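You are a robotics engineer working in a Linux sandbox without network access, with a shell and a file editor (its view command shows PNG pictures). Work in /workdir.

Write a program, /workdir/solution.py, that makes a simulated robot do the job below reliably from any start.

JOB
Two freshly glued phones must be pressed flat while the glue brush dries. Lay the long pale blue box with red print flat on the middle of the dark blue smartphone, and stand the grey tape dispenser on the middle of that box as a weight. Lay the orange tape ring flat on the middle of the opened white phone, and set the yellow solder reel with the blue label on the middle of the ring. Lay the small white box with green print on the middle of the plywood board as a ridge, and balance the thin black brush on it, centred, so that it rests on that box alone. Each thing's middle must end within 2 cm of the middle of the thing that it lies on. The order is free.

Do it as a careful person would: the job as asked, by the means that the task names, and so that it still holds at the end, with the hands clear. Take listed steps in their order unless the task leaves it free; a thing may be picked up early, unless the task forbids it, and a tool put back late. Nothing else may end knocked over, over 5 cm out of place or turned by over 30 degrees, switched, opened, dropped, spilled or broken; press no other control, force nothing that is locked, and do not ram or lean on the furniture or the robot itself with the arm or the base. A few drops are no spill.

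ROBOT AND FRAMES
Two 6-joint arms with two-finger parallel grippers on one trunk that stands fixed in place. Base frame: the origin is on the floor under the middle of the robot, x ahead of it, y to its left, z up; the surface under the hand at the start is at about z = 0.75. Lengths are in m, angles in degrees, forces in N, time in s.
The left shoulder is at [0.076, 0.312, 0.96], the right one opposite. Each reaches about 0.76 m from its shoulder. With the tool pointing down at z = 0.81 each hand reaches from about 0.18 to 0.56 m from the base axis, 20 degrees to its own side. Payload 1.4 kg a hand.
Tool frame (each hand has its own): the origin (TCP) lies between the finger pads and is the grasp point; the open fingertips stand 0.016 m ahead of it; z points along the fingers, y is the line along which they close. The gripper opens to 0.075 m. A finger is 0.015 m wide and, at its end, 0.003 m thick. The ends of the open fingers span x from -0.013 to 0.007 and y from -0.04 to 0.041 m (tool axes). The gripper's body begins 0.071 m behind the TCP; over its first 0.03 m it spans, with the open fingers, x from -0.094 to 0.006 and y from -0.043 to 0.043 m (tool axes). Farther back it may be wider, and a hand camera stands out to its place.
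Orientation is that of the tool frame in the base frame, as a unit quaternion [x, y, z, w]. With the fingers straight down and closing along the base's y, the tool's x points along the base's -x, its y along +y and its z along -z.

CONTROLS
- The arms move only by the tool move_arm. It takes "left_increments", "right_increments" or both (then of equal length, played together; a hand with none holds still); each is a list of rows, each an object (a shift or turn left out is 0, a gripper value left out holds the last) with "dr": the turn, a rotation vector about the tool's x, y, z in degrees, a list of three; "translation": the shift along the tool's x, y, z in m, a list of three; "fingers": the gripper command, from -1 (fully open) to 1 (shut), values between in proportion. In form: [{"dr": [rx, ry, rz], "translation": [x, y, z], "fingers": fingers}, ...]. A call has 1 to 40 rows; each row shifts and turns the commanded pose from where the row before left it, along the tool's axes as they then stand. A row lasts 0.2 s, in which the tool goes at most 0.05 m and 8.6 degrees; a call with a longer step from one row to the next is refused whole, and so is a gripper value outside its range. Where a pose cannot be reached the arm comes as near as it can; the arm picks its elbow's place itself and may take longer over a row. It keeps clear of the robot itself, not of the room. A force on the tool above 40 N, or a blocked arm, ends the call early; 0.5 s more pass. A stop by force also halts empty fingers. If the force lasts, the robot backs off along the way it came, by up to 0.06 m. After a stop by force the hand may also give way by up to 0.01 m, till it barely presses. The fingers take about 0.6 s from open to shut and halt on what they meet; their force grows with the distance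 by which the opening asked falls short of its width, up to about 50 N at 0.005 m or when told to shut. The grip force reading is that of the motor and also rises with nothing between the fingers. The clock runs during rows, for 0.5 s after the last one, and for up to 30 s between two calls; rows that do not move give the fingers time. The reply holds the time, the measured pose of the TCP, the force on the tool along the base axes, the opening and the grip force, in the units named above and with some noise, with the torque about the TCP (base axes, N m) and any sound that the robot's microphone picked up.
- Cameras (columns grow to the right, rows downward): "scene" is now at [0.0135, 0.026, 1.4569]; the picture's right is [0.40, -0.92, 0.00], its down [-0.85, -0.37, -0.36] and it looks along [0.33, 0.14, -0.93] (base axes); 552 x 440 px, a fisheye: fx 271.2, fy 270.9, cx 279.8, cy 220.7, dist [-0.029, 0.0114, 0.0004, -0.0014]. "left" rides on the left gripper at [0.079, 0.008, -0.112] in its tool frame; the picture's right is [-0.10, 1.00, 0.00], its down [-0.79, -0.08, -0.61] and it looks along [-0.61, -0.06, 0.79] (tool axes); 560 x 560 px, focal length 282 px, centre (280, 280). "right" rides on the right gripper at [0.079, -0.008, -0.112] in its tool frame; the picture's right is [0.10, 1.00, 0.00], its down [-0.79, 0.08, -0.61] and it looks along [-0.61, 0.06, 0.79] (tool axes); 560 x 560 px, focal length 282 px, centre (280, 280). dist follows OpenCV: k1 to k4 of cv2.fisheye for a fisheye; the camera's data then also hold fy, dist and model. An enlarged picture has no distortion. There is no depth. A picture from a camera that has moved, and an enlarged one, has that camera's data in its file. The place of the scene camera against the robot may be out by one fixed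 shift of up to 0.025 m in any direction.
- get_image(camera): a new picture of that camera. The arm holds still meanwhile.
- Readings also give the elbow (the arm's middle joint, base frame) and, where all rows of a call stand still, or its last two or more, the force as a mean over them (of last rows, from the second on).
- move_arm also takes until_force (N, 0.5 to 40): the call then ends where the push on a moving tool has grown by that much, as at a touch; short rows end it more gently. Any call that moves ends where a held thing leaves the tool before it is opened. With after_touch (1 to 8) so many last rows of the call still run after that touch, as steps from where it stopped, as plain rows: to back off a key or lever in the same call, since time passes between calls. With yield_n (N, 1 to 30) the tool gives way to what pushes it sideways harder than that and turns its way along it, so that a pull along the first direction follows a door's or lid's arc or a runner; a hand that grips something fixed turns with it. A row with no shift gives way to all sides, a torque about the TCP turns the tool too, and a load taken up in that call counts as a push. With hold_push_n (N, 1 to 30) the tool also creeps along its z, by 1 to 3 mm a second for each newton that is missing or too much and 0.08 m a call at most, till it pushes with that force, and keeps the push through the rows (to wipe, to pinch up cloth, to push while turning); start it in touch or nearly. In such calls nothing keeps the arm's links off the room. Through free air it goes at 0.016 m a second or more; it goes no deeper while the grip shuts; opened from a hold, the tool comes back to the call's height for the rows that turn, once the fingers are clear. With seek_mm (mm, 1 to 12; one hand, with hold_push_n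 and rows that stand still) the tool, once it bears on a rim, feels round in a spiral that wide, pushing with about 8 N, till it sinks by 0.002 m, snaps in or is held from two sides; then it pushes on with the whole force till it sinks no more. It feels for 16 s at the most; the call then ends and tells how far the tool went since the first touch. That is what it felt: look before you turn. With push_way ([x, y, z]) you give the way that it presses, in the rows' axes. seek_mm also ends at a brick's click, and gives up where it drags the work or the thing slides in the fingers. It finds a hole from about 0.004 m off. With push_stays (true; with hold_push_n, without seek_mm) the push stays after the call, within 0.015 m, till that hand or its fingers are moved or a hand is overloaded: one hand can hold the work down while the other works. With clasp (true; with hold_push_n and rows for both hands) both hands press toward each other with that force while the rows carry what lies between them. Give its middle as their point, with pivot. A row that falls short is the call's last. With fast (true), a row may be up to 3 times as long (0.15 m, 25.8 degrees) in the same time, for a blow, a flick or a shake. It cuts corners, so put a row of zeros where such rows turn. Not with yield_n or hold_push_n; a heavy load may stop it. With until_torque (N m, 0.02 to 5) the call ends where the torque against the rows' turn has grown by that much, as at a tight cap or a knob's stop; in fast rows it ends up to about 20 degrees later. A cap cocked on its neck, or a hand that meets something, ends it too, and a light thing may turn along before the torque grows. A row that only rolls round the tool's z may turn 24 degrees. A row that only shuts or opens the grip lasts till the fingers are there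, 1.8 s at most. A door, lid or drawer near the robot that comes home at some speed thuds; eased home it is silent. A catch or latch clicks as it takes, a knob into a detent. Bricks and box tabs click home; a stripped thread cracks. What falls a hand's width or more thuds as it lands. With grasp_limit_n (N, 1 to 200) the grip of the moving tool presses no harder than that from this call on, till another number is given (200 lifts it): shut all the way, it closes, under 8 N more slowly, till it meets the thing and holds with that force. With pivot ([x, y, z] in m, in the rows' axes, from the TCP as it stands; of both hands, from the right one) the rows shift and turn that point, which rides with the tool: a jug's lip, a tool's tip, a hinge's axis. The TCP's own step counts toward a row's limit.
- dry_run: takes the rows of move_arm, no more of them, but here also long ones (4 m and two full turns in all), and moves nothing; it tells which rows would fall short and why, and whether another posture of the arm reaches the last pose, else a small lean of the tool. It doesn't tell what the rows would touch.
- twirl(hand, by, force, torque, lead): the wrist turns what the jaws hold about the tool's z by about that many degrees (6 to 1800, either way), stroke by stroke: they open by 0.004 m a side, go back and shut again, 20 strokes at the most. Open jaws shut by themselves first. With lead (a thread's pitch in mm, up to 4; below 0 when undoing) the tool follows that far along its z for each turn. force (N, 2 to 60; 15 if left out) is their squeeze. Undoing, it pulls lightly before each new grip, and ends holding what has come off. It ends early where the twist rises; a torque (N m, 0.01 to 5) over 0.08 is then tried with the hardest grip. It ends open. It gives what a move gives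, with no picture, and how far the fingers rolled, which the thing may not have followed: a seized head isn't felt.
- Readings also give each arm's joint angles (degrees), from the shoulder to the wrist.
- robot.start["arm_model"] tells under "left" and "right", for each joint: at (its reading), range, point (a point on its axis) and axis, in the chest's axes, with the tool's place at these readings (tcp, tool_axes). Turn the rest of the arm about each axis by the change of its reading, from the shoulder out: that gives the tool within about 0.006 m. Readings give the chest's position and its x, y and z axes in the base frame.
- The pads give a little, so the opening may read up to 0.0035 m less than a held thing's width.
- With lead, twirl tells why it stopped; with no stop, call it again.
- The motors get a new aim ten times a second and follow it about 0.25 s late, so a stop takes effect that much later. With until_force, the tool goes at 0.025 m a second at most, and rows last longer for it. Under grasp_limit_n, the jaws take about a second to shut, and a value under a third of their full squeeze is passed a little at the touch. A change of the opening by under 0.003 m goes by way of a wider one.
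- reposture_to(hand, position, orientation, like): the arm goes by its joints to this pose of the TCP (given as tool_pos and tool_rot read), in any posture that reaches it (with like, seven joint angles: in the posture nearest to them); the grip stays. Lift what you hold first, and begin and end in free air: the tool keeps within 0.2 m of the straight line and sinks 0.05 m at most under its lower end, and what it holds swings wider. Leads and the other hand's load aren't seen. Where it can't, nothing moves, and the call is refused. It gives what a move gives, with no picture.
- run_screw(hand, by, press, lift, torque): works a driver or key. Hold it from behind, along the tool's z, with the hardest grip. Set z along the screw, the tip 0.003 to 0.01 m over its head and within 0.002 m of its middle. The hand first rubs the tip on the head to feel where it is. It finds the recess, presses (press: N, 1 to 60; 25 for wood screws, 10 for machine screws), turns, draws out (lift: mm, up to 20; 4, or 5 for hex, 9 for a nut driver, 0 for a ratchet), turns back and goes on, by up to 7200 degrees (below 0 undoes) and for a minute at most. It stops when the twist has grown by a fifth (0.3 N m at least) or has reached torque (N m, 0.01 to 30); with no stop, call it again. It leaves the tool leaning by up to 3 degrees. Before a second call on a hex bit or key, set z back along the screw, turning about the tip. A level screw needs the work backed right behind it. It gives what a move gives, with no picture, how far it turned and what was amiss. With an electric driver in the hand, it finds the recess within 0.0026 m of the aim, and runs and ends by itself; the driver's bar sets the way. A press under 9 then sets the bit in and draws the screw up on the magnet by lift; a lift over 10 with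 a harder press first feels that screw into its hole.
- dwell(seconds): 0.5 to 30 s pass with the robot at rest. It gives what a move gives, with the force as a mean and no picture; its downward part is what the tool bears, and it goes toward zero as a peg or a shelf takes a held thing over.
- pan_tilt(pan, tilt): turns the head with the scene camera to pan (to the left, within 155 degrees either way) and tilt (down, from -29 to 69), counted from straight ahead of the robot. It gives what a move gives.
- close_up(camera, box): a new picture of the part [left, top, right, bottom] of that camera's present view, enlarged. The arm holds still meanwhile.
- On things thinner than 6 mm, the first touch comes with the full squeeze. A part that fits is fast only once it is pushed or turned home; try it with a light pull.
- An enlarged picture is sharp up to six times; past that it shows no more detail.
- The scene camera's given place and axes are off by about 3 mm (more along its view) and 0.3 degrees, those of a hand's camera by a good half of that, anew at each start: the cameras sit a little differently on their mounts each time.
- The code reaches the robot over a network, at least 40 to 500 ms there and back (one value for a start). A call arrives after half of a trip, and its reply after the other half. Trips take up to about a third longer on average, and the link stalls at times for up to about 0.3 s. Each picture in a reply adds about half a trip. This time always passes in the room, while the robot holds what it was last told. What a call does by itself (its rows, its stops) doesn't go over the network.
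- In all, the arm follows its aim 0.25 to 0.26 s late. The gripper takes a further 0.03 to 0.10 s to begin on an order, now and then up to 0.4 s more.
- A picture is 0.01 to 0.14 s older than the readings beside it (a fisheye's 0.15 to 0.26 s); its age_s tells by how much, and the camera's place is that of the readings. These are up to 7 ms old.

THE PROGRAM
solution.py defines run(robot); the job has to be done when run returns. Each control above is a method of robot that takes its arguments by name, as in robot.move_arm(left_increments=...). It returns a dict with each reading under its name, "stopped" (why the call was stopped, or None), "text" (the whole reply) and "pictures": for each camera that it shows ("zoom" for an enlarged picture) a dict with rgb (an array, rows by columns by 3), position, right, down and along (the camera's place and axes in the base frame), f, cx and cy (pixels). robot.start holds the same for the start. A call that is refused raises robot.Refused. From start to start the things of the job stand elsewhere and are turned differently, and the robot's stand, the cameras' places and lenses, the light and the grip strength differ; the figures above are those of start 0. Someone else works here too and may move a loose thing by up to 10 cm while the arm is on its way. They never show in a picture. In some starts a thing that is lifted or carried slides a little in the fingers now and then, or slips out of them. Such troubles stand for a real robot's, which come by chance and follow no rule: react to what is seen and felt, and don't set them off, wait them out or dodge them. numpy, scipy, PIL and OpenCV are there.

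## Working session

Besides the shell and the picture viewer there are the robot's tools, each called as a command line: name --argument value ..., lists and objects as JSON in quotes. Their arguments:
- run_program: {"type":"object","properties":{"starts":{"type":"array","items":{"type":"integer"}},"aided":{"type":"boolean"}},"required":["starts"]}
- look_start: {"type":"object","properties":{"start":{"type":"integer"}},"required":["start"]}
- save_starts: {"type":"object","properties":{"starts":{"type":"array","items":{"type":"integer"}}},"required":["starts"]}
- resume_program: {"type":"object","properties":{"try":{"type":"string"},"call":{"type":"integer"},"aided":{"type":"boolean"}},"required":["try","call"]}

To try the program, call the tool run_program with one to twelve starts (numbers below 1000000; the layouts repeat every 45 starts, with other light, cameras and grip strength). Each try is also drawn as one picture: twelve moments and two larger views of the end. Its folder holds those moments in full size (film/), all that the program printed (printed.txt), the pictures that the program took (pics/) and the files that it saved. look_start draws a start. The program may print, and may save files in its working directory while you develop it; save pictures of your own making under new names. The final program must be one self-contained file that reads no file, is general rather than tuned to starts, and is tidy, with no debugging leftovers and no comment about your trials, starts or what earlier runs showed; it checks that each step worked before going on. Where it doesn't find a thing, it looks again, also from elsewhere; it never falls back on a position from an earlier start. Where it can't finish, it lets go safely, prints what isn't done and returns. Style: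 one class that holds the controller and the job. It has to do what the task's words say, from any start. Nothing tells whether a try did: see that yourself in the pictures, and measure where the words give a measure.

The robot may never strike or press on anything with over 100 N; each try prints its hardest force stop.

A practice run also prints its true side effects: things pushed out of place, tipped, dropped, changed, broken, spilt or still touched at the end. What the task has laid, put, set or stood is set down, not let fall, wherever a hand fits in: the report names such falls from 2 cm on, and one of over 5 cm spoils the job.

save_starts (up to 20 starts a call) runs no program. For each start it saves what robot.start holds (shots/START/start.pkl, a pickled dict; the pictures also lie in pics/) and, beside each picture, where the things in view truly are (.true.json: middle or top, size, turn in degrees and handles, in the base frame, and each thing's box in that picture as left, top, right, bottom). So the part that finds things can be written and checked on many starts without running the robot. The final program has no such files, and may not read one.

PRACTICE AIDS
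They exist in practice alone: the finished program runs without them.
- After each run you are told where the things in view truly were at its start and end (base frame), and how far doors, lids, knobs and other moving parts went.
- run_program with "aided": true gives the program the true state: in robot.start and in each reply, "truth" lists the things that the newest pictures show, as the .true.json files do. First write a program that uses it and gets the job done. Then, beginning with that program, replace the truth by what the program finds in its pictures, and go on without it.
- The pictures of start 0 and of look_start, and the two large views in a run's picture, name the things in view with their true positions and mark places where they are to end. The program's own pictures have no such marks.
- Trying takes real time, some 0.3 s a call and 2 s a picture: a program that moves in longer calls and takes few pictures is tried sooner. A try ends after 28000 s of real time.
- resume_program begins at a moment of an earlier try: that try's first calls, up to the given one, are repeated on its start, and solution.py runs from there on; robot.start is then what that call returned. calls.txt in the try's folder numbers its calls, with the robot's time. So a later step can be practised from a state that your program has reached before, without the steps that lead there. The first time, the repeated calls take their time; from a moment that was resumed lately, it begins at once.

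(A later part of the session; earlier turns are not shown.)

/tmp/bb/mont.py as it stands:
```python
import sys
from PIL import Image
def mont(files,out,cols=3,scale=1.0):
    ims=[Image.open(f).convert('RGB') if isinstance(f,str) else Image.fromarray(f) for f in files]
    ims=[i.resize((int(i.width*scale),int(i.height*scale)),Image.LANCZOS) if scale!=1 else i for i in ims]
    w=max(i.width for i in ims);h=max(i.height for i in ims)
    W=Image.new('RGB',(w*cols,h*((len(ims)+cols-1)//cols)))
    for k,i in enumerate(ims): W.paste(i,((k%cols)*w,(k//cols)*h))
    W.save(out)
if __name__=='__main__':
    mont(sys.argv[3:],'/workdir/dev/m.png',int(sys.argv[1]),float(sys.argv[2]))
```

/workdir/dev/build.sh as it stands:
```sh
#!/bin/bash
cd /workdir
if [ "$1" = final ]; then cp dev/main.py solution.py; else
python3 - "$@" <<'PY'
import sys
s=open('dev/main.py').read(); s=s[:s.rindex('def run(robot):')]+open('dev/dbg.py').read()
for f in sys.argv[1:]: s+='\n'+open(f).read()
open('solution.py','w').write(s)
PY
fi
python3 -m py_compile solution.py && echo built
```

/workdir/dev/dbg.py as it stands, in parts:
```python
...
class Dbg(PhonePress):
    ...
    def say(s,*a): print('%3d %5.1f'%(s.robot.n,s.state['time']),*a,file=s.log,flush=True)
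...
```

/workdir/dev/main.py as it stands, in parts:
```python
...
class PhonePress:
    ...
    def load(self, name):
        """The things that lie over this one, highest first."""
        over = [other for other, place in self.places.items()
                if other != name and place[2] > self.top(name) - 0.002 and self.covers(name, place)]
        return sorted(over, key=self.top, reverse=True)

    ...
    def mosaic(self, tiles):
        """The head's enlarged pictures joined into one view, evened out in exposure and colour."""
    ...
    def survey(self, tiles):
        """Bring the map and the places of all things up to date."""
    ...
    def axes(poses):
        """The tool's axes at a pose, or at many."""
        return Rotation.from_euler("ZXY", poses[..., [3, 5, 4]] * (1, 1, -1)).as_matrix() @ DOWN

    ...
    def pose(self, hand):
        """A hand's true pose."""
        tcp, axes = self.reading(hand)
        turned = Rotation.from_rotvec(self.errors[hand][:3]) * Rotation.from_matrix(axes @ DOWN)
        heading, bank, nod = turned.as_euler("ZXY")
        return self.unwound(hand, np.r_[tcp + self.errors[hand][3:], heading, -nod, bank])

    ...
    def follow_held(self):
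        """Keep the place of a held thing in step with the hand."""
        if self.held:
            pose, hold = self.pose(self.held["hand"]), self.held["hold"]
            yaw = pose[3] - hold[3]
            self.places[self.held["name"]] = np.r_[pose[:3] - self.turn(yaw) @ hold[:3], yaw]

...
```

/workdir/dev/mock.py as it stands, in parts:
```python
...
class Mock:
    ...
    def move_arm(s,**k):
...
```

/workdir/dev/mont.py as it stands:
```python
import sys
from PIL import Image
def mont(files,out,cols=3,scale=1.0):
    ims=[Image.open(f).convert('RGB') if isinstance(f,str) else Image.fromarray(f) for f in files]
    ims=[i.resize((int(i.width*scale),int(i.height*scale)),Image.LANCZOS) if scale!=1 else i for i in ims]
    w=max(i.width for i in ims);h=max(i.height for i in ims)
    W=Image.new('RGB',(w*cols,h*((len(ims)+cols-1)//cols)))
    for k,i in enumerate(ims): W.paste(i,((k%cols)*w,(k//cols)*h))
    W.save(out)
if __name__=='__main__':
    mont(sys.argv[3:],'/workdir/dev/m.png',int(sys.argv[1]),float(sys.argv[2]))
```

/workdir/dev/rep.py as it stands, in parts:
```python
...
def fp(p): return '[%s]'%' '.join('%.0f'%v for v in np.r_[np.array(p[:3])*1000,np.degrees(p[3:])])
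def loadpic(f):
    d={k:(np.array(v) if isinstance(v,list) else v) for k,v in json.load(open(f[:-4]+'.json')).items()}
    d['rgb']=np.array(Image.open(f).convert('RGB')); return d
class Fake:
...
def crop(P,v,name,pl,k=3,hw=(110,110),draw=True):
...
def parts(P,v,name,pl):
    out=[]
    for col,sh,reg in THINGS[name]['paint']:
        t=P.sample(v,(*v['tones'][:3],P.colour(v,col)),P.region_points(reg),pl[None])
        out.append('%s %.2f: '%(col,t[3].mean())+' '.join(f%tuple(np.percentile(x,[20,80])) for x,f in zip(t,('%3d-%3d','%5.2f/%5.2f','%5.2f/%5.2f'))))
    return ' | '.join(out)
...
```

```bash
cd /workdir/dev; cat > t21.py <<'E'
from rep import *
run='/workdir/runs/027_start412/pics/'
zooms=sorted(glob.glob(run+'*zoom.png'))
sets=[[loadpic(f) for f in zooms[i:i+6]] for i in range(0,len(zooms),6)]
class D(PhonePress):
    def fit(s,view,name,guess,*a):
        o=super().fit(view,name,guess,*a)
        if name in('dispenser','blue box','smartphone') and o[0]>0.8: print('   ',name,fp(guess),'%.2f %.2f'%o[:2],fp(o[2]))
        return o
    def track(s,v,n):
        o=super().track(v,n); print(n,o); return o
P=D(Fake()); d=pickle.load(open('/tmp/412.pkl','rb')); P.places=d['places']; P.camera_drop=d['drop']
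P.places['dispenser']=np.array([.51,.17,.75,1.2])
P.survey(sets[7]); print({n:fp(p) for n,p in P.places.items()})
v=P.mosaic(sets[7])
mont([crop(P,v,n,pl) for n,pl in [('dispenser',P.places.get('dispenser',np.array([.495,.154,.75,1.71]))),('blue box',np.array([.574,.131,.759,1.58])),('smartphone',np.array([.563,.132,.75,1.57]))]],'/tmp/a.png')
for n,pl in [('blue box',np.array([.574,.131,.759,1.58])),('smartphone',np.array([.563,.132,.75,1.57]))]:
    print(n,P.fit(v,n,pl)); print(parts(P,v,n,pl))
E
python3 t21.py
```

```text
    dispenser [488 151 750 280] 1.16 1.00 [482 151 750 280]
    dispenser [479 163 750 285] 1.15 1.00 [482 153 750 280]
    dispenser [494 58 750 90] 0.89 1.00 [498 57 750 90]
    dispenser [485 136 750 90] 1.10 1.00 [485 144 750 97]
    dispenser [485 178 750 280] 1.03 1.00 [481 169 750 285]
    dispenser [509 61 750 100] 0.86 1.00 [500 56 750 93]
    dispenser [512 149 759 130] 0.83 1.00 [515 150 759 137]
    dispenser [518 151 750 130] 0.82 1.00 [520 152 750 137]
    dispenser [491 118 750 95] 0.92 1.00 [489 127 750 93]
dispenser False
brush True
reel True
white box True
    blue box [563 134 759 91] 1.73 1.00 [573 131 759 92]
blue box True
ring True
    smartphone [563 132 750 90] 1.03 0.80 [573 132 750 87]
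    smartphone [560 133 750 95] 0.87 0.80 [570 132 750 88]
    smartphone [575 133 750 275] 1.08 0.67 [583 132 750 277]
smartphone False
board True
white phone True
    dispenser [809 -131 750 95] 1.01 1.00 [813 -128 750 99]
    dispenser [488 151 750 280] 1.16 1.00 [482 151 750 280]
    dispenser [479 163 750 285] 1.15 1.00 [482 153 750 280]
    dispenser [494 58 750 90] 0.89 1.00 [498 57 750 90]
    dispenser [485 136 750 90] 1.10 1.00 [485 144 750 97]
    dispenser [815 -146 750 100] 0.83 1.00 [815 -148 750 99]
    dispenser [713 211 750 185] 0.99 1.00 [714 210 750 185]
    dispenser [716 184 750 135] 0.88 1.00 [710 182 750 130]
    dispenser [713 229 750 205] 0.82 1.00 [716 229 750 204]
    dispenser [791 -128 750 75] 0.86 1.00 [799 -128 750 82]
    smartphone [197 583 750 200] 1.83 0.19 [201 592 750 205]
    smartphone [197 598 750 185] 1.02 0.01 [191 604 750 192]
    smartphone [212 592 750 200] 1.83 0.19 [219 600 750 205]
    smartphone [227 592 750 205] 1.83 0.19 [218 600 750 205]
    smartphone [209 607 750 185] 1.08 0.02 [199 610 750 191]
    smartphone [188 571 750 25] 1.24 0.45 [186 580 750 25]
    smartphone [212 577 750 20] 0.87 0.41 [202 587 750 23]
    smartphone [182 586 750 215] 1.49 0.05 [180 585 750 208]
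    smartphone [224 607 750 190] 1.19 0.02 [219 612 750 197]
    smartphone [239 601 750 200] 1.82 0.20 [239 610 750 205]
{'reel': '[578 -86 769 3]', 'blue box': '[573 131 759 92]', 'white box': '[333 -52 759 62]', 'white phone': '[584 -85 750 91]', 'board': '[331 -55 750 92]', 'ring': '[586 -88 757 87]', 'brush': '[330 -52 789 63]'}
    blue box [574 131 759 91] 1.77 1.00 [574 130 759 91]
blue box (np.float64(1.766676088061068), np.float32(1.0), array([0.57, 0.13, 0.76, 1.59]))
pale blue 0.80: 205-273 -0.04/ 0.04 -0.03/-0.02 | pale blue 1.00: 267-277 -0.04/-0.04 -0.03/-0.01 | red 1.00: 114-118  0.38/ 0.39 -0.03/-0.02 | red 0.57: 122-175  0.13/ 0.26 -0.03/-0.02
    smartphone [563 132 750 90] 1.02 0.80 [573 132 750 87]
smartphone (np.float64(1.0236306819679357), np.float32(0.80225986), array([0.57, 0.13, 0.75, 1.52]))
navy 0.20:  58-231 -0.03/ 0.01 -0.09/-0.00 | navy 0.18:  57-241 -0.03/ 0.03 -0.04/ 0.03
```

View /tmp/a.png

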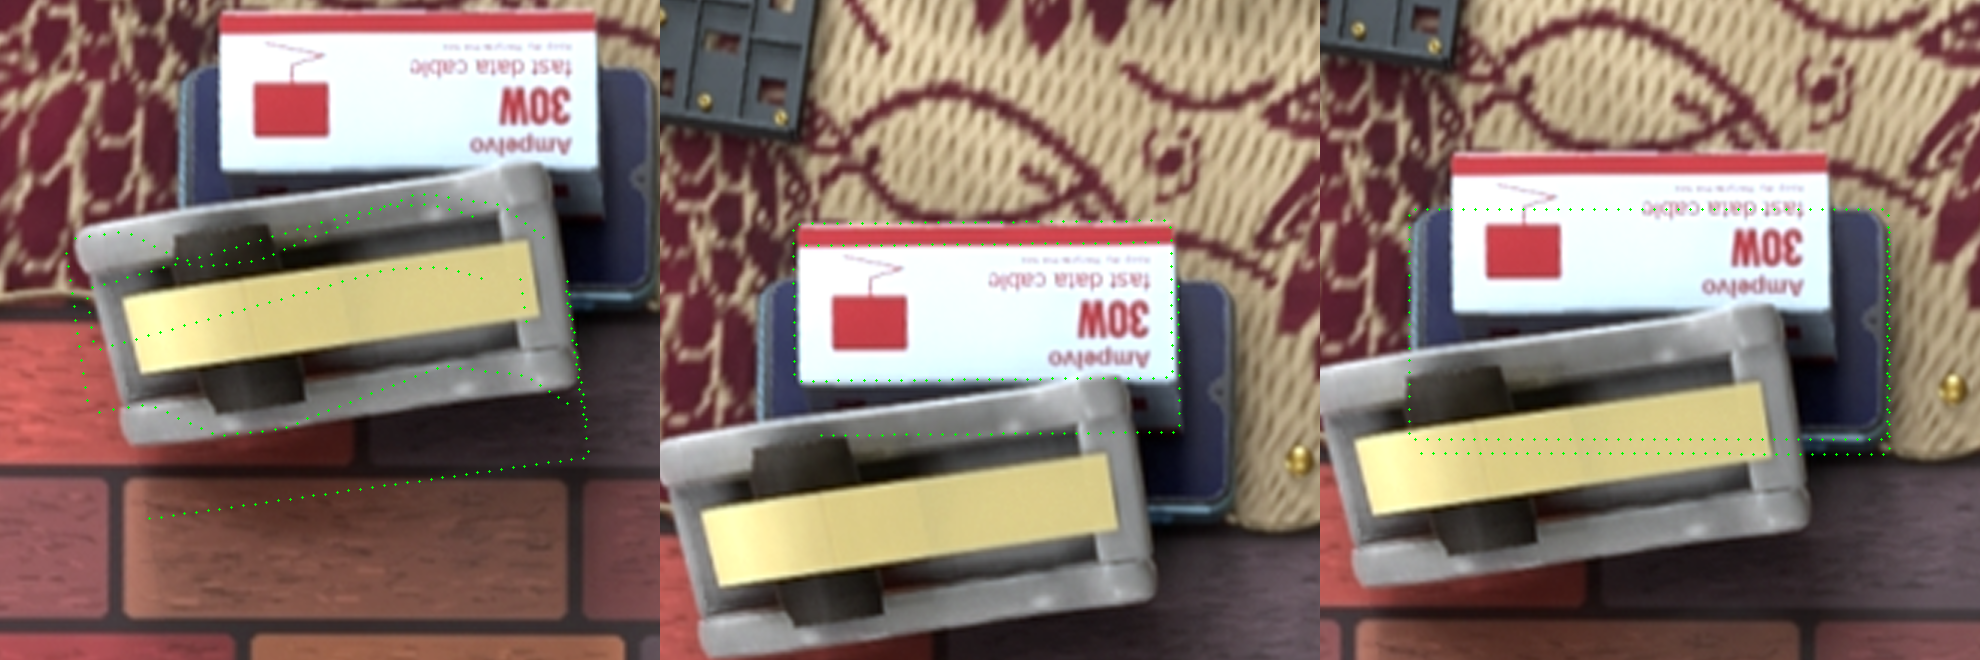

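```bash
cd /workdir; cat dev/x_slip.py; echo ------; cat dev/x_lost.py; echo -----; grep -H "left the fingers" runs/*/printed.txt | cut -c1-120; echo; cat dev/mock.py; cat dev/ed.py
```

```text
class X(Dbg):
    dropped=(); goal=None
    def travel(s,hand,goal,*a):
        if s.held and s.held['name'] not in s.dropped:
            s.rng=getattr(s,'rng',None) or np.random.default_rng(int(abs(s.robot.start['left_tool_pos'][0])*1e4))
            s.goal=goal; s.left=s.rng.uniform(0.0,0.85)*np.linalg.norm((goal-s.pose(hand))[:2])
        try: super().travel(hand,goal,*a)
        finally: s.goal=None
    def command(s,hand,rows,**kw):
        if s.goal is not None and s.held:
            p=s.pose(hand); q=p[:3].copy(); R=s.axes(p)
            for k,r in enumerate(rows):
                q+=R@np.array(r['translation']); R=R@Rotation.from_rotvec(np.radians(r['dr'])).as_matrix()
                if np.linalg.norm((q-s.goal[:3])[:2])<s.left+.002:
                    name=s.held['name']; s.dropped+=(name,)
                    rows=rows[:k+1]+[{'fingers':-1.0},{}]
                    s.state=s.robot.move_arm(**{hand+'_increments':rows}); s.follow_held(); s.held=None
                    s.say('DROPPED',name,fp(s.places[name]))
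                    s.places[name]=next(s.restings(name,s.places[name],s.places[name][:3]+(0,0,1)))
                    raise RuntimeError('dropped '+name)
        super().command(hand,rows,**kw)
    def survey(s,t):
        super().survey(t)
        if s.dropped:
            t=s.robot.truth[s.dropped[-1]]; s.say('   LIES',s.dropped[-1],t['centre'],t['yaw'],t.get('tilt'),fp(s.places[s.dropped[-1]]) if s.dropped[-1] in s.places else None)
def run(robot): X(robot).run()
------
class Y(Dbg):
    failed=()
    def find_again(s,hand,name):
        if s.held and name not in s.failed:
            s.failed+=(name,); s.look(hand); s.say('INJECTED LOSS OF',name); raise RuntimeError('injected loss of '+name)
        super().find_again(hand,name)
def run(robot):
    (Y if int(abs(robot.start['left_tool_pos'][0])*1e4)%2 else X)(robot).run()
-----
runs/022_start234/printed.txt:Trouble: the reel has left the fingers.
runs/024_start300/printed.txt:Trouble: the dispenser has left the fingers.
runs/025_start300/printed.txt:Trouble: the reel has left the fingers.
runs/026_start311/printed.txt:Trouble: the reel has left the fingers.
runs/027_start412/printed.txt:Trouble: the dispenser has left the fingers.
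runs/027_start456/printed.txt:Trouble: the dispenser has left the fingers.

# kinematic mock: runs the whole job logic on the saved layouts, without pictures
from rep import *
def layout(s):
    T={}
    for k in (s,s+45):
      if os.path.exists(f'/workdir/shots/{k}'):
        for c in ['scene','left','right']:
            for t in json.load(open(f'/workdir/shots/{k}/pics/000_{c}.true.json'))['things']:
                if t['name'] in TN: T[TN[t['name']]]=t
    yaw={'dispenser':180,'brush':180,'reel':-90,'smartphone':90}
    pl={n:np.array([*t['centre'][:2],.75,np.radians(t['yaw']+yaw.get(n,0))]) for n,t in T.items()}
    if 'reel' in pl: pl['reel'][0]-=.015
    else: pl['reel']=pl['white phone']+(.035,-.131,0,-np.pi/2)
    return pl
class Mock:
    class Refused(Exception): pass
    def __init__(s):
        s.start={'stopped':None,'time':0}
        for h,p in (('left',[.26,.47,.98]),('right',[.32,-.09,.96])): s.start.update({h+'_tool_pos':p,h+'_tool_rot':[0,1,0,0],h+'_grip_width':.075})
        s.st=dict(s.start); s.worst=9
    def move_arm(s,**k):
        h='left' if 'left_increments' in k else 'right'; st=s.st=dict(s.st); P=s.P
        p,R=np.array(st[h+'_tool_pos']),Rotation.from_quat(st[h+'_tool_rot'])
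        assert 0<len(k[h+'_increments'])<=40
        for r in k[h+'_increments']:
            t,d=np.array(r.get('translation',[0,0,0.])),np.array(r.get('dr',[0,0,0.])); assert np.linalg.norm(t)<=.05 and np.linalg.norm(d)<=8.6
            p=p+R.apply(t); R=R*Rotation.from_rotvec(np.radians(d))
            if 'fingers' in r:
                w=(1-r['fingers'])/2*.075
                if w==0 and P.working:
                    for n in JOB:
                        if np.linalg.norm(P.places[n][:2]-p[:2])<.045 and abs(p[2]-P.places[n][2]-.018)<.018 and not P.load(n): w=P.working[1]['width']/1000
                st[h+'_grip_width']=w
            st[h+'_tool_pos'],st[h+'_tool_rot']=p,R.as_quat(); P.state=st
            s.worst=min(s.worst,P.slack(h,P.pose(h)[None])[0])
        st['time']+=.2*len(k[h+'_increments'])+.5
        return st
class M(PhonePress):
    def set_up_head(s): pass
    def head_tiles(s): pass
    def survey(s,t): pass
    def look(s,h): pass
    def track(s,v,n): return True
    def check_hold(s,*a): pass
    def look_around(s,h): pass
    def draw_in(s,h):
        s.out.append('HOOK %s'%fp(s.pose(h))); super().draw_in(h); s.places['ring']=s.moved(h,s.places['ring'],0,-.016)
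    def best_hold(s,*a):
        o=super().best_hold(*a); s.cost=o[0]; return o
    def approach(s,h,g,hold,t):
        s.t=t; return super().approach(h,g,hold,t)
    def pick(s,h,g,hold):
        n=g['name']; super().pick(h,g,hold); s.out.append('%s%s %s%.0f%s %.1f'%(n[:2]+n[-1],'' if isinstance(s.t,str) else '>SPOT',h[0],np.degrees(hold[4]),' RIM%.0f'%np.degrees(hold[5]) if g['rim'] else '',s.cost))
if __name__=='__main__':
  import io,contextlib
  for k in eval(sys.argv[1]):
    R=Mock(); P=R.P=M(R); P.out=[]; P.places=layout(k); P.homes=dict(P.places); b=io.StringIO()
    for h in P.errors: P.errors[h]=np.array(eval(sys.argv[2])) if len(sys.argv)>2 else np.zeros(6)
    with contextlib.redirect_stdout(b): P.run()
    print(k,'|'.join(P.out),'w%.1f'%R.worst,b.getvalue().replace('The job is done.\n','').replace('\n',' ')[:300],flush=True)
class Ed:
    def __init__(s,f='/workdir/dev/main.py'): s.f=f; s.s=open(f).read()
    def rep(s,a,b,n=1):
        assert s.s.count(a)==n,(s.s.count(a),a); s.s=s.s.replace(a,b)
    def between(s,a,b,new):
        i=s.s.index(a); j=s.s.index(b,i); s.s=s.s[:i]+new+s.s[j:]
    def save(s): open(s.f,'w').write(s.s)
```

```bash
cd /workdir; cat > dev/x_edge.py <<'E'
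class X(Dbg):
    dropped=(); goal=None; told=0
    def travel(s,hand,goal,*a):
        if s.held and s.dropped.count(s.held['name'])<2:
            s.rng=getattr(s,'rng',None) or np.random.default_rng(int(abs(s.robot.start['left_tool_pos'][0])*1e4))
            far=np.linalg.norm((goal-s.pose(hand))[:2])
            if far>0.03: s.goal=goal; s.left=s.rng.uniform(0.015,min(far,0.12))
        try: super().travel(hand,goal,*a)
        finally: s.goal=None
    def command(s,hand,rows,**kw):
        if s.goal is not None and s.held:
            p=s.pose(hand); q=p[:3].copy(); R=s.axes(p)
            for k,r in enumerate(rows):
                q+=R@np.array(r['translation']); R=R@Rotation.from_rotvec(np.radians(r['dr'])).as_matrix()
                if np.linalg.norm((q-s.goal[:3])[:2])<s.left+.008:
                    name=s.held['name']; s.dropped+=(name,)
                    rows=rows[:k+1]+[{'fingers':-1.0},{}]
                    s.state=s.robot.move_arm(**{hand+'_increments':rows}); s.follow_held()
                    s.say('DROPPED',name,fp(s.places[name]))
                    w=s.width; s.width=lambda h:0
                    try: super().command(hand,[{}])
                    finally: s.width=w
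        super().command(hand,rows,**kw)
    def survey(s,t):
        super().survey(t)
        if len(s.dropped)>s.told:
            s.told=len(s.dropped); n=s.dropped[-1]
            t=s.robot.truth[n]; s.say('   LIES',n,t['centre'],t['yaw'],fp(s.places[n]) if n in s.places else None)
def run(robot): X(robot).run()
E
dev/build.sh dev/x_edge.py; python3 -c "
import json;print(json.load(open('/workdir/shots/0/pics/000_scene.true.json'))['things'][:3])"
```

```text
built
[{'name': 'blue cable box', 'centre': [0.483, 0.219, 0.762], 'size': [0.12, 0.05, 0.024], 'yaw': 90.0, 'tilt': 0, 'foot_top_z': [0.75, 0.774], 'box': [266, 136, 307, 164]}, {'name': 'blue smartphone', 'centre': [0.56, 0.117, 0.754], 'size': [0.076, 0.009, 0.158], 'yaw': 180.0, 'tilt': 90, 'foot_top_z': [0.75, 0.759], 'box': [297, 129, 351, 161]}, {'name': 'tape dispenser', 'centre': [0.426, 0.404, 0.786], 'size': [0.15, 0.058, 0.072], 'yaw': -180.0, 'tilt': 0, 'foot_top_z': [0.75, 0.822], 'box': [206, 118, 245, 168]}]
```

```bash
cd /workdir; sed -i "s/t\['centre'\],t\['yaw'\],fp/t['centre'],t['yaw'],'tilt',t['tilt'],fp/" dev/x_edge.py; dev/build.sh dev/x_edge.py
```

```text
built
```

run_program --starts '[7,18,29,40,6,32]' --aided true

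```text
start 7: the program ran to its end; ended at 1010 s after 700 calls; force stops 0; side effects: tape dispenser tipped; picture: runs/028_start7/film.png
truly, at the start (base frame, m): blue cable box middle [0.344, 0.158, 0.762], turned 90.0 degrees; blue smartphone middle [0.56, 0.117, 0.754], turned 180.0 degrees; tape dispenser middle [0.472, 0.245, 0.786], turned -180.0 degrees; heat tape roll middle [0.673, 0.097, 0.756], turned 94.0 degrees; opened white phone middle [0.58, -0.1, 0.753], turned 90.0 degrees; solder reel middle [0.63, -0.231, 0.763], turned 90.0 degrees; small white cable box middle [0.48, -0.179, 0.765], turned 90.0 degrees; plywood work board middle [0.327, -0.07, 0.754], turned -88.0 degrees; black board brush middle [0.521, -0.319, 0.758], turned 180.0 degrees; phone battery middle [0.58, -0.128, 0.754], turned 91.0 degrees; dark phone mid-frame middle [0.69, 0.245, 0.753], turned 82.0 degrees; steel tweezers middle [0.317, -0.44, 0.754], turned 90.0 degrees; tweezers leg middle [0.323, -0.45, 0.754], turned to -0.0 degrees (shut 0.0, open 5.0); pale phone mid-frame middle [0.42, -0.45, 0.753], turned 90.0 degrees; red glue box middle [0.675, 0.46, 0.81], turned 95.0 degrees
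truly, at the end (base frame, m): blue cable box middle [0.56, 0.117, 0.771], turned 59.0 degrees; blue smartphone middle [0.569, 0.118, 0.754], turned 176.0 degrees; tape dispenser middle [0.555, 0.237, 0.78], turned -169.0 degrees; heat tape roll middle [0.576, -0.097, 0.762], turned 79.0 degrees; opened white phone middle [0.578, -0.1, 0.753], turned 84.0 degrees; solder reel middle [0.586, -0.096, 0.781], turned 113.0 degrees; small white cable box middle [0.328, -0.07, 0.774], turned 62.0 degrees; plywood work board middle [0.327, -0.07, 0.754], turned -88.0 degrees; black board brush middle [0.349, -0.101, 0.767], turned -128.0 degrees; steel tweezers middle [0.317, -0.44, 0.754], turned 90.0 degrees; tweezers leg middle [0.323, -0.45, 0.754], turned to -0.0 degrees (shut 0.0, open 5.0); red screwdriver middle [0.4, 0.511, 0.756], turned 90.0 degrees; pale phone mid-frame middle [0.42, -0.45, 0.753], turned 90.0 degrees; white adaptor box middle [0.565, -0.55, 0.78], turned 86.0 degrees
truly, parts that move: tweezers leg turns from 0 (shut) to 5 (open) degrees: -0 at the start, -0 to -0 on the way, -0 at the end; near board screw turns from 0 (shut) to 360 (open) degrees: 0 at the start, 0 to 0 on the way, 0 at the end; phone louder key slides from 0 (shut) to 1 (open) mm: -0 at the start, -0 to -0 on the way, -0 at the end; phone quieter key slides from 0 (shut) to 1 (open) mm: -0 at the start, -0 to -0 on the way, -0 at the end; far board screw turns from 0 (shut) to 360 (open) degrees: 0 at the start, 0 to 0 on the way, 0 at the end; phone power key slides from 0 (shut) to 1 (open) mm: -0 at the start, -0 to -0 on the way, -0 at the end; red main switch turns from -12 (shut) to 12 (open) degrees: 12 at the start, 12 to 12 on the way, 12 at the end
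Trouble: the ring has left the fingers.
Trouble: the ring has left the fingers.
Trouble: the reel has left the fingers.
Trouble: the reel has left the fingers.
Trouble: the reel has left the fingers.
Trouble: the white box has left the fingers.
Trouble: the white box has left the fingers.
Trouble: the brush has left the fingers.
Trouble: the right hand cannot take the brush from where it is.
Trouble: no hand can bring the brush to its place.
Trouble: no hand can bring the brush to its place.
Trouble: no hand can bring the brush to its place.
Trouble: no hand can bring the brush to its place.
Trouble: no hand can bring the brush to its place.
Trouble: no hand can bring the brush to its place.
Trouble: no hand can bring the brush to its place.
Trouble: no hand can bring the brush to its place.
Trouble: the blue box has left the fingers.
Trouble: the blue box has left the fingers.
Trouble: the dispenser has left the fingers.
Trouble: the dispenser has left the fingers.
Not done: the brush is not on the middle of the white box; the dispenser is not on the middle of the blue box.

start 18: the program ran to its end; ended at 640 s after 500 calls; force stops 0; side effects: none; picture: runs/028_start18/film.png
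truly, at the start (base frame, m): blue cable box middle [0.48, 0.162, 0.762], turned 90.0 degrees; blue smartphone middle [0.56, 0.067, 0.754], turned 180.0 degrees; tape dispenser middle [0.459, 0.304, 0.786], turned -180.0 degrees; heat tape roll middle [0.644, 0.013, 0.756], turned 70.0 degrees; opened white phone middle [0.58, -0.15, 0.753], turned 90.0 degrees; small white cable box middle [0.461, -0.246, 0.765], turned 90.0 degrees; plywood work board middle [0.45, -0.05, 0.754], turned 90.0 degrees; black board brush middle [0.328, -0.408, 0.758], turned -180.0 degrees; red screwdriver middle [0.4, 0.461, 0.756], turned 90.0 degrees; phone battery middle [0.58, -0.178, 0.754], turned 91.0 degrees; red glue box middle [0.675, 0.41, 0.81], turned 95.0 degrees; red tool kit box middle [0.69, 0.402, 0.771], turned 84.0 degrees; steel tweezers middle [0.317, -0.49, 0.754], turned 90.0 degrees; tweezers leg middle [0.323, -0.5, 0.754], turned to -0.0 degrees (shut 0.0, open 5.0); white usb cable middle [0.724, 0.44, 0.754]; pale phone mid-frame middle [0.42, -0.5, 0.753], turned 90.0 degrees
truly, at the end (base frame, m): blue cable box middle [0.578, 0.04, 0.771], turned 109.0 degrees; blue smartphone middle [0.56, 0.067, 0.754], turned -180.0 degrees; tape dispenser middle [0.527, 0.127, 0.808], turned 146.0 degrees; opened white phone middle [0.578, -0.154, 0.753], turned 89.0 degrees; solder reel middle [0.582, -0.147, 0.781], turned 41.0 degrees; small white cable box middle [0.448, -0.05, 0.774], turned 50.0 degrees; plywood work board middle [0.45, -0.05, 0.754], turned 90.0 degrees; black board brush middle [0.439, -0.105, 0.767], turned -158.0 degrees; steel tweezers middle [0.317, -0.49, 0.754], turned 90.0 degrees; tweezers leg middle [0.323, -0.5, 0.754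], turned to -0.0 degrees (shut 0.0, open 5.0); red screwdriver middle [0.4, 0.461, 0.756], turned 90.0 degrees; pale phone mid-frame middle [0.42, -0.5, 0.753], turned 90.0 degrees
truly, parts that move: tweezers leg turns from 0 (shut) to 5 (open) degrees: -0 at the start, -0 to -0 on the way, -0 at the end; far board screw turns from 0 (shut) to 360 (open) degrees: 0 at the start, 0 to 0 on the way, 0 at the end; phone louder key slides from 0 (shut) to 1 (open) mm: -0 at the start, -0 to -0 on the way, -0 at the end; phone quieter key slides from 0 (shut) to 1 (open) mm: -0 at the start, -0 to -0 on the way, -0 at the end; near board screw turns from 0 (shut) to 360 (open) degrees: 0 at the start, 0 to 0 on the way, 0 at the end; phone power key slides from 0 (shut) to 1 (open) mm: -0 at the start, -0 to -0 on the way, -0 at the end
Trouble: the ring has left the fingers.
Trouble: the reel has left the fingers.
Trouble: the reel has left the fingers.
Trouble: the white box has left the fingers.
Trouble: the brush has left the fingers.
Trouble: no hand can bring the brush to its place.
Trouble: no hand can bring the brush to its place.
Trouble: no hand can bring the brush to its place.
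Trouble: no hand can bring the brush to its place.
Trouble: no hand can bring the brush to its place.
Trouble: no hand can bring the brush to its place.
Trouble: no hand can bring the brush to its place.
Trouble: no hand can bring the brush to its place.
Trouble: no hand can bring the brush to its place.
Trouble: the blue box has left the fingers.
Trouble: the blue box has left the fingers.
Trouble: the dispenser has left the fingers.
Not done: the brush is not on the middle of the white box; the blue box is not on the middle of the smartphone; the dispenser is not on the middle of the blue box.

start 29: the program ran to its end; ended at 1207 s after 806 calls; force stops 0; side effects: none; picture: runs/028_start29/film.png
truly, at the start (base frame, m): blue cable box middle [0.325, 0.221, 0.762], turned 90.0 degrees; blue smartphone middle [0.56, 0.117, 0.754], turned 180.0 degrees; tape dispenser middle [0.447, 0.41, 0.786], turned -180.0 degrees; heat tape roll middle [0.653, 0.074, 0.756], turned 95.0 degrees; opened white phone middle [0.58, -0.1, 0.753], turned 90.0 degrees; solder reel middle [0.63, -0.231, 0.763], turned 90.0 degrees; small white cable box middle [0.353, -0.119, 0.765], turned 90.0 degrees; plywood work board middle [0.45, 0.0, 0.754], turned 90.0 degrees; black board brush middle [0.356, -0.318, 0.758], turned 180.0 degrees; phone battery middle [0.58, -0.128, 0.754], turned 91.0 degrees; tweezers leg middle [0.323, -0.45, 0.754], turned to -0.0 degrees (shut 0.0, open 5.0); steel tweezers middle [0.317, -0.44, 0.754], turned 90.0 degrees; pale phone mid-frame middle [0.42, -0.45, 0.753], turned 90.0 degrees; red screwdriver middle [0.4, 0.511, 0.756], turned 90.0 degrees; iron stand middle [0.783, -0.103, 0.792], turned 90.0 degrees
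truly, at the end (base frame, m): blue cable box middle [0.568, 0.096, 0.771], turned 107.0 degrees; blue smartphone middle [0.56, 0.117, 0.754], turned -180.0 degrees; tape dispenser middle [0.514, 0.205, 0.805], turned 134.0 degrees; heat tape roll middle [0.589, -0.097, 0.763], turned 99.0 degrees; opened white phone middle [0.579, -0.1, 0.753], turned 91.0 degrees; solder reel middle [0.592, -0.095, 0.782], turned 89.0 degrees; small white cable box middle [0.45, 0.003, 0.774], turned 120.0 degrees; plywood work board middle [0.451, 0.0, 0.754], turned 90.0 degrees; black board brush middle [0.44, -0.018, 0.765], turned -59.0 degrees; steel tweezers middle [0.317, -0.44, 0.754], turned 90.0 degrees; tweezers leg middle [0.323, -0.45, 0.754], turned to -0.0 degrees (shut 0.0, open 5.0); red screwdriver middle [0.4, 0.511, 0.756], turned 90.0 degrees; pale phone mid-frame middle [0.42, -0.45, 0.753], turned 90.0 degrees; white adaptor box middle [0.565, -0.55, 0.78], turned 86.0 degrees
truly, parts that move: tweezers leg turns from 0 (shut) to 5 (open) degrees: -0 at the start, -0 to -0 on the way, -0 at the end; far board screw turns from 0 (shut) to 360 (open) degrees: 0 at the start, 0 to 0 on the way, 0 at the end; phone louder key slides from 0 (shut) to 1 (open) mm: -0 at the start, -0 to -0 on the way, -0 at the end; phone quieter key slides from 0 (shut) to 1 (open) mm: -0 at the start, -0 to -0 on the way, -0 at the end; phone power key slides from 0 (shut) to 1 (open) mm: -0 at the start, -0 to -0 on the way, -0 at the end; red main switch turns from -12 (shut) to 12 (open) degrees: 12 at the start, 12 to 12 on the way, 12 at the end
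Trouble: the ring has left the fingers.
Trouble: the ring has left the fingers.
Trouble: the reel has left the fingers.
Trouble: the reel has left the fingers.
Trouble: the white box has left the fingers.
Trouble: the white box has left the fingers.
Trouble: the brush has left the fingers.
Trouble: the brush is not where it was.
Trouble: the brush has left the fingers.
Trouble: the brush is not where it was.
Trouble: the brush is not where it was.
Trouble: the brush is not where it was.
Trouble: the brush is not where it was.
Trouble: the brush is not where it was.
Trouble: the blue box has left the fingers.
Trouble: the brush is not where it was.
Trouble: the blue box has left the fingers.
Trouble: the dispenser has left the fingers.
Trouble: the blue box is not where it was.
Trouble: the blue box is not where it was.
Trouble: the blue box is not where it was.
Trouble: the blue box is not where it was.
Trouble: the blue box is not where it was.
Trouble: the blue box is not where it was.
Trouble: the blue box is not where it was.
Not done: the brush is not on the middle of the white box; the blue box is not on the middle of the smartphone; the dispenser is not on the middle of the blue box.

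start 40: the program ran to its end; ended at 866 s after 668 calls; force stops 0; side effects: none; picture: runs/028_start40/film.png
truly, at the start (base frame, m): blue cable box middle [0.401, 0.076, 0.762], turned 90.0 degrees; blue smartphone middle [0.61, 0.067, 0.754], turned 180.0 degrees; tape dispenser middle [0.531, 0.296, 0.788], turned 180.0 degrees; heat tape roll middle [0.7, -0.101, 0.756], turned 176.0 degrees; opened white phone middle [0.63, -0.15, 0.753], turned 90.0 degrees; solder reel middle [0.68, -0.281, 0.763], turned 90.0 degrees; small white cable box middle [0.488, -0.248, 0.765], turned 90.0 degrees; plywood work board middle [0.5, -0.05, 0.754], turned 90.0 degrees; black board brush middle [0.474, -0.349, 0.758], turned 180.0 degrees; red screwdriver middle [0.45, 0.461, 0.756], turned 90.0 degrees; phone battery middle [0.63, -0.178, 0.754], turned 91.0 degrees; steel tweezers middle [0.367, -0.49, 0.754], turned 90.0 degrees; tweezers leg middle [0.373, -0.5, 0.754], turned to -0.0 degrees (shut 0.0, open 5.0); pale phone mid-frame middle [0.47, -0.5, 0.753], turned 90.0 degrees
truly, at the end (base frame, m): blue cable box middle [0.606, 0.065, 0.771], turned 111.0 degrees; blue smartphone middle [0.609, 0.067, 0.754], turned 180.0 degrees; tape dispenser middle [0.607, 0.086, 0.819], turned 135.0 degrees; heat tape roll middle [0.612, -0.142, 0.762], turned -177.0 degrees; opened white phone middle [0.615, -0.156, 0.753], turned 96.0 degrees; solder reel middle [0.609, -0.14, 0.781], turned -153.0 degrees; small white cable box middle [0.5, -0.05, 0.774], turned 50.0 degrees; plywood work board middle [0.5, -0.05, 0.754], turned 90.0 degrees; black board brush middle [0.497, -0.054, 0.797], turned -129.0 degrees; steel tweezers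 middle [0.367, -0.49, 0.754], turned 90.0 degrees; tweezers leg middle [0.373, -0.5, 0.754], turned to -0.0 degrees (shut 0.0, open 5.0); red screwdriver middle [0.45, 0.461, 0.756], turned 90.0 degrees; pale phone mid-frame middle [0.47, -0.5, 0.753], turned 90.0 degrees
truly, parts that move: tweezers leg turns from 0 (shut) to 5 (open) degrees: -0 at the start, -0 to -0 on the way, -0 at the end; near board screw turns from 0 (shut) to 360 (open) degrees: 0 at the start, 0 to 0 on the way, 0 at the end; far board screw turns from 0 (shut) to 360 (open) degrees: 0 at the start, 0 to 0 on the way, 0 at the end; phone louder key slides from 0 (shut) to 1 (open) mm: -0 at the start, -0 to -0 on the way, -0 at the end; phone quieter key slides from 0 (shut) to 1 (open) mm: -0 at the start, -0 to -0 on the way, -0 at the end; phone power key slides from 0 (shut) to 1 (open) mm: -0 at the start, -0 to -0 on the way, -0 at the end
Trouble: the ring has left the fingers.
Trouble: the ring has left the fingers.
Trouble: the reel has left the fingers.
Trouble: the reel has left the fingers.
Trouble: the white box has left the fingers.
Trouble: the white box has left the fingers.
Trouble: the brush has left the fingers.
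Trouble: the brush has left the fingers.
Trouble: the blue box has left the fingers.
Trouble: the blue box has left the fingers.
Trouble: the dispenser has left the fingers.
Not done: the blue box is not on the middle of the smartphone; the dispenser is not on the middle of the blue box.

start 6: the program ran to its end; ended at 1331 s after 786 calls; force stops 0; side effects: charger box tipped; tape dispenser was dropped, not set down; picture: runs/028_start6/film.png
truly, at the start (base frame, m): blue cable box middle [0.403, 0.23, 0.762], turned 90.0 degrees; blue smartphone middle [0.51, 0.067, 0.754], turned 180.0 degrees; tape dispenser middle [0.405, 0.348, 0.786], turned -180.0 degrees; heat tape roll middle [0.73, 0.034, 0.756], turned 0.0 degrees; opened white phone middle [0.53, -0.15, 0.753], turned 90.0 degrees; solder reel middle [0.58, -0.281, 0.763], turned 90.0 degrees; small white cable box middle [0.275, -0.233, 0.765], turned 90.0 degrees; plywood work board middle [0.385, -0.089, 0.754], turned 84.0 degrees; black board brush middle [0.442, -0.368, 0.758], turned 180.0 degrees; phone battery middle [0.53, -0.178, 0.754], turned 91.0 degrees; dark phone mid-frame middle [0.64, 0.195, 0.753], turned 82.0 degrees; pale phone mid-frame middle [0.37, -0.5, 0.753], turned 90.0 degrees; red screwdriver middle [0.35, 0.461, 0.756], turned 90.0 degrees; iron stand middle [0.733, -0.153, 0.792], turned 90.0 degrees; steel parts dish middle [0.692, -0.312, 0.757], turned 90.0 degrees; blue main board middle [0.735, -0.07, 0.751], turned 62.0 degrees
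truly, at the end (base frame, m): blue cable box middle [0.515, 0.057, 0.784], turned 67.0 degrees; blue smartphone middle [0.498, 0.065, 0.754], turned 172.0 degrees; tape dispenser middle [0.456, 0.116, 0.793], turned 85.0 degrees; heat tape roll middle [0.539, -0.145, 0.762], turned 16.0 degrees; opened white phone middle [0.531, -0.15, 0.753], turned 90.0 degrees; solder reel middle [0.539, -0.143, 0.781], turned 72.0 degrees; small white cable box middle [0.378, -0.091, 0.774], turned 115.0 degrees; plywood work board middle [0.381, -0.093, 0.754], turned 85.0 degrees; black board brush middle [0.398, -0.153, 0.792], turned -76.0 degrees; red screwdriver middle [0.35, 0.461, 0.756], turned 90.0 degrees; steel tweezers middle [0.267, -0.49, 0.754], turned 90.0 degrees; tweezers leg middle [0.273, -0.5, 0.754], turned to -0.0 degrees (shut 0.0, open 5.0); pale phone mid-frame middle [0.37, -0.5, 0.753], turned 90.0 degrees; white adaptor box middle [0.515, -0.6, 0.78], turned 86.0 degrees; phone battery middle [0.531, -0.178, 0.754], turned 92.0 degrees; red glue box middle [0.625, 0.41, 0.81], turned 95.0 degrees
truly, parts that move: far board screw turns from 0 (shut) to 360 (open) degrees: 0 at the start, 0 to 0 on the way, 0 at the end; tweezers leg turns from 0 (shut) to 5 (open) degrees: -0 at the start, -0 to -0 on the way, -0 at the end; phone louder key slides from 0 (shut) to 1 (open) mm: -0 at the start, -0 to -0 on the way, -0 at the end; phone quieter key slides from 0 (shut) to 1 (open) mm: -0 at the start, -0 to -0 on the way, -0 at the end; phone power key slides from 0 (shut) to 1 (open) mm: -0 at the start, -0 to -0 on the way, -0 at the end
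Trouble: the ring has left the fingers.
Trouble: the ring has left the fingers.
Trouble: the reel has left the fingers.
Trouble: the reel has left the fingers.
Trouble: the white box has left the fingers.
Trouble: the white box has left the fingers.
Trouble: the brush has left the fingers.
Trouble: the brush is not where it was.
Trouble: the brush is not where it was.
Trouble: the brush is not where it was.
Trouble: the brush is not where it was.
Trouble: the brush is not where it was.
Trouble: the brush is not where it was.
Trouble: the brush is not where it was.
Trouble: the brush is not where it was.
Trouble: the brush is not where it was.
Trouble: the blue box has left the fingers.
Trouble: the blue box has left the fingers.
Trouble: the dispenser has left the fingers.
Trouble: the dispenser has left the fingers.
Not done: the brush is not on the middle of the white box; the blue box is not on the middle of the smartphone; the dispenser is not on the middle of the blue box.

start 32: the program ran to its end; ended at 1007 s after 646 calls; force stops 0; side effects: heat tape tipped; picture: runs/028_start32/film.png
truly, at the start (base frame, m): blue cable box middle [0.298, 0.188, 0.762], turned 90.0 degrees; blue smartphone middle [0.51, 0.068, 0.754], turned -180.0 degrees; tape dispenser middle [0.448, 0.29, 0.786], turned -180.0 degrees; heat tape roll middle [0.703, 0.058, 0.756], turned 107.0 degrees; opened white phone middle [0.53, -0.15, 0.753], turned 90.0 degrees; solder reel middle [0.58, -0.281, 0.763], turned 90.0 degrees; small white cable box middle [0.408, -0.218, 0.765], turned 90.0 degrees; plywood work board middle [0.317, -0.038, 0.754], turned -10.0 degrees; black board brush middle [0.313, -0.365, 0.758], turned -180.0 degrees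; phone battery middle [0.53, -0.178, 0.754], turned 92.0 degrees; red screwdriver middle [0.35, 0.461, 0.756], turned 90.0 degrees; dark phone mid-frame middle [0.64, 0.195, 0.753], turned 82.0 degrees; tweezers leg middle [0.273, -0.5, 0.754], turned to -0.0 degrees (shut 0.0, open 5.0); steel tweezers middle [0.267, -0.49, 0.754], turned 90.0 degrees
truly, at the end (base frame, m): blue cable box middle [0.5, 0.069, 0.771], turned 90.0 degrees; blue smartphone middle [0.503, 0.066, 0.754], turned -180.0 degrees; tape dispenser middle [0.501, 0.066, 0.819], turned 92.0 degrees; heat tape roll middle [0.527, -0.121, 0.781], turned -140.0 degrees; opened white phone middle [0.528, -0.154, 0.753], turned 93.0 degrees; solder reel middle [0.492, -0.184, 0.77], turned 77.0 degrees; small white cable box middle [0.315, -0.038, 0.774], turned 70.0 degrees; plywood work board middle [0.317, -0.038, 0.754], turned -10.0 degrees; black board brush middle [0.313, -0.365, 0.758], turned -180.0 degrees; red screwdriver middle [0.35, 0.461, 0.756], turned 90.0 degrees; steel tweezers middle [0.267, -0.49, 0.754], turned 90.0 degrees; tweezers leg middle [0.273, -0.5, 0.754], turned to -0.0 degrees (shut 0.0, open 5.0); pale phone mid-frame middle [0.37, -0.5, 0.753], turned 90.0 degrees; phone battery middle [0.521, -0.184, 0.754], turned 92.0 degrees; white adaptor box middle [0.515, -0.6, 0.78], turned 86.0 degrees; red glue box middle [0.625, 0.41, 0.81], turned 95.0 degrees
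truly, parts that move: tweezers leg turns from 0 (shut) to 5 (open) degrees: -0 at the start, -0 to -0 on the way, -0 at the end; far board screw turns from 0 (shut) to 360 (open) degrees: 0 at the start, 0 to 0 on the way, 0 at the end; near board screw turns from 0 (shut) to 360 (open) degrees: 0 at the start, 0 to 0 on the way, 0 at the end; phone louder key slides from 0 (shut) to 1 (open) mm: -0 at the start, -0 to -0 on the way, -0 at the end; phone quieter key slides from 0 (shut) to 1 (open) mm: -0 at the start, -0 to -0 on the way, -0 at the end; phone power key slides from 0 (shut) to 1 (open) mm: -0 at the start, -0 to -0 on the way, -0 at the end
Trouble: the ring has left the fingers.
Trouble: the ring has left the fingers.
Trouble: the reel has left the fingers.
Trouble: the right hand meets something on its way down to the reel.
Trouble: the reel has left the fingers.
Trouble: the ring is not where it was.
Trouble: the ring is not where it was.
Trouble: the ring is not where it was.
Trouble: the ring is not where it was.
Trouble: the white box has left the fingers.
Trouble: the white box has left the fingers.
Trouble: the brush is not where it was.
Trouble: the brush is not where it was.
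Trouble: the brush is not where it was.
Trouble: the brush is not where it was.
Trouble: the brush is not where it was.
Trouble: the blue box has left the fingers.
Trouble: the blue box has left the fingers.
Trouble: the dispenser has left the fingers.
Trouble: the dispenser has left the fingers.
Not done: the ring is not on the middle of the white phone; the reel is not on the middle of the ring; the brush is not on the middle of the white box.
```

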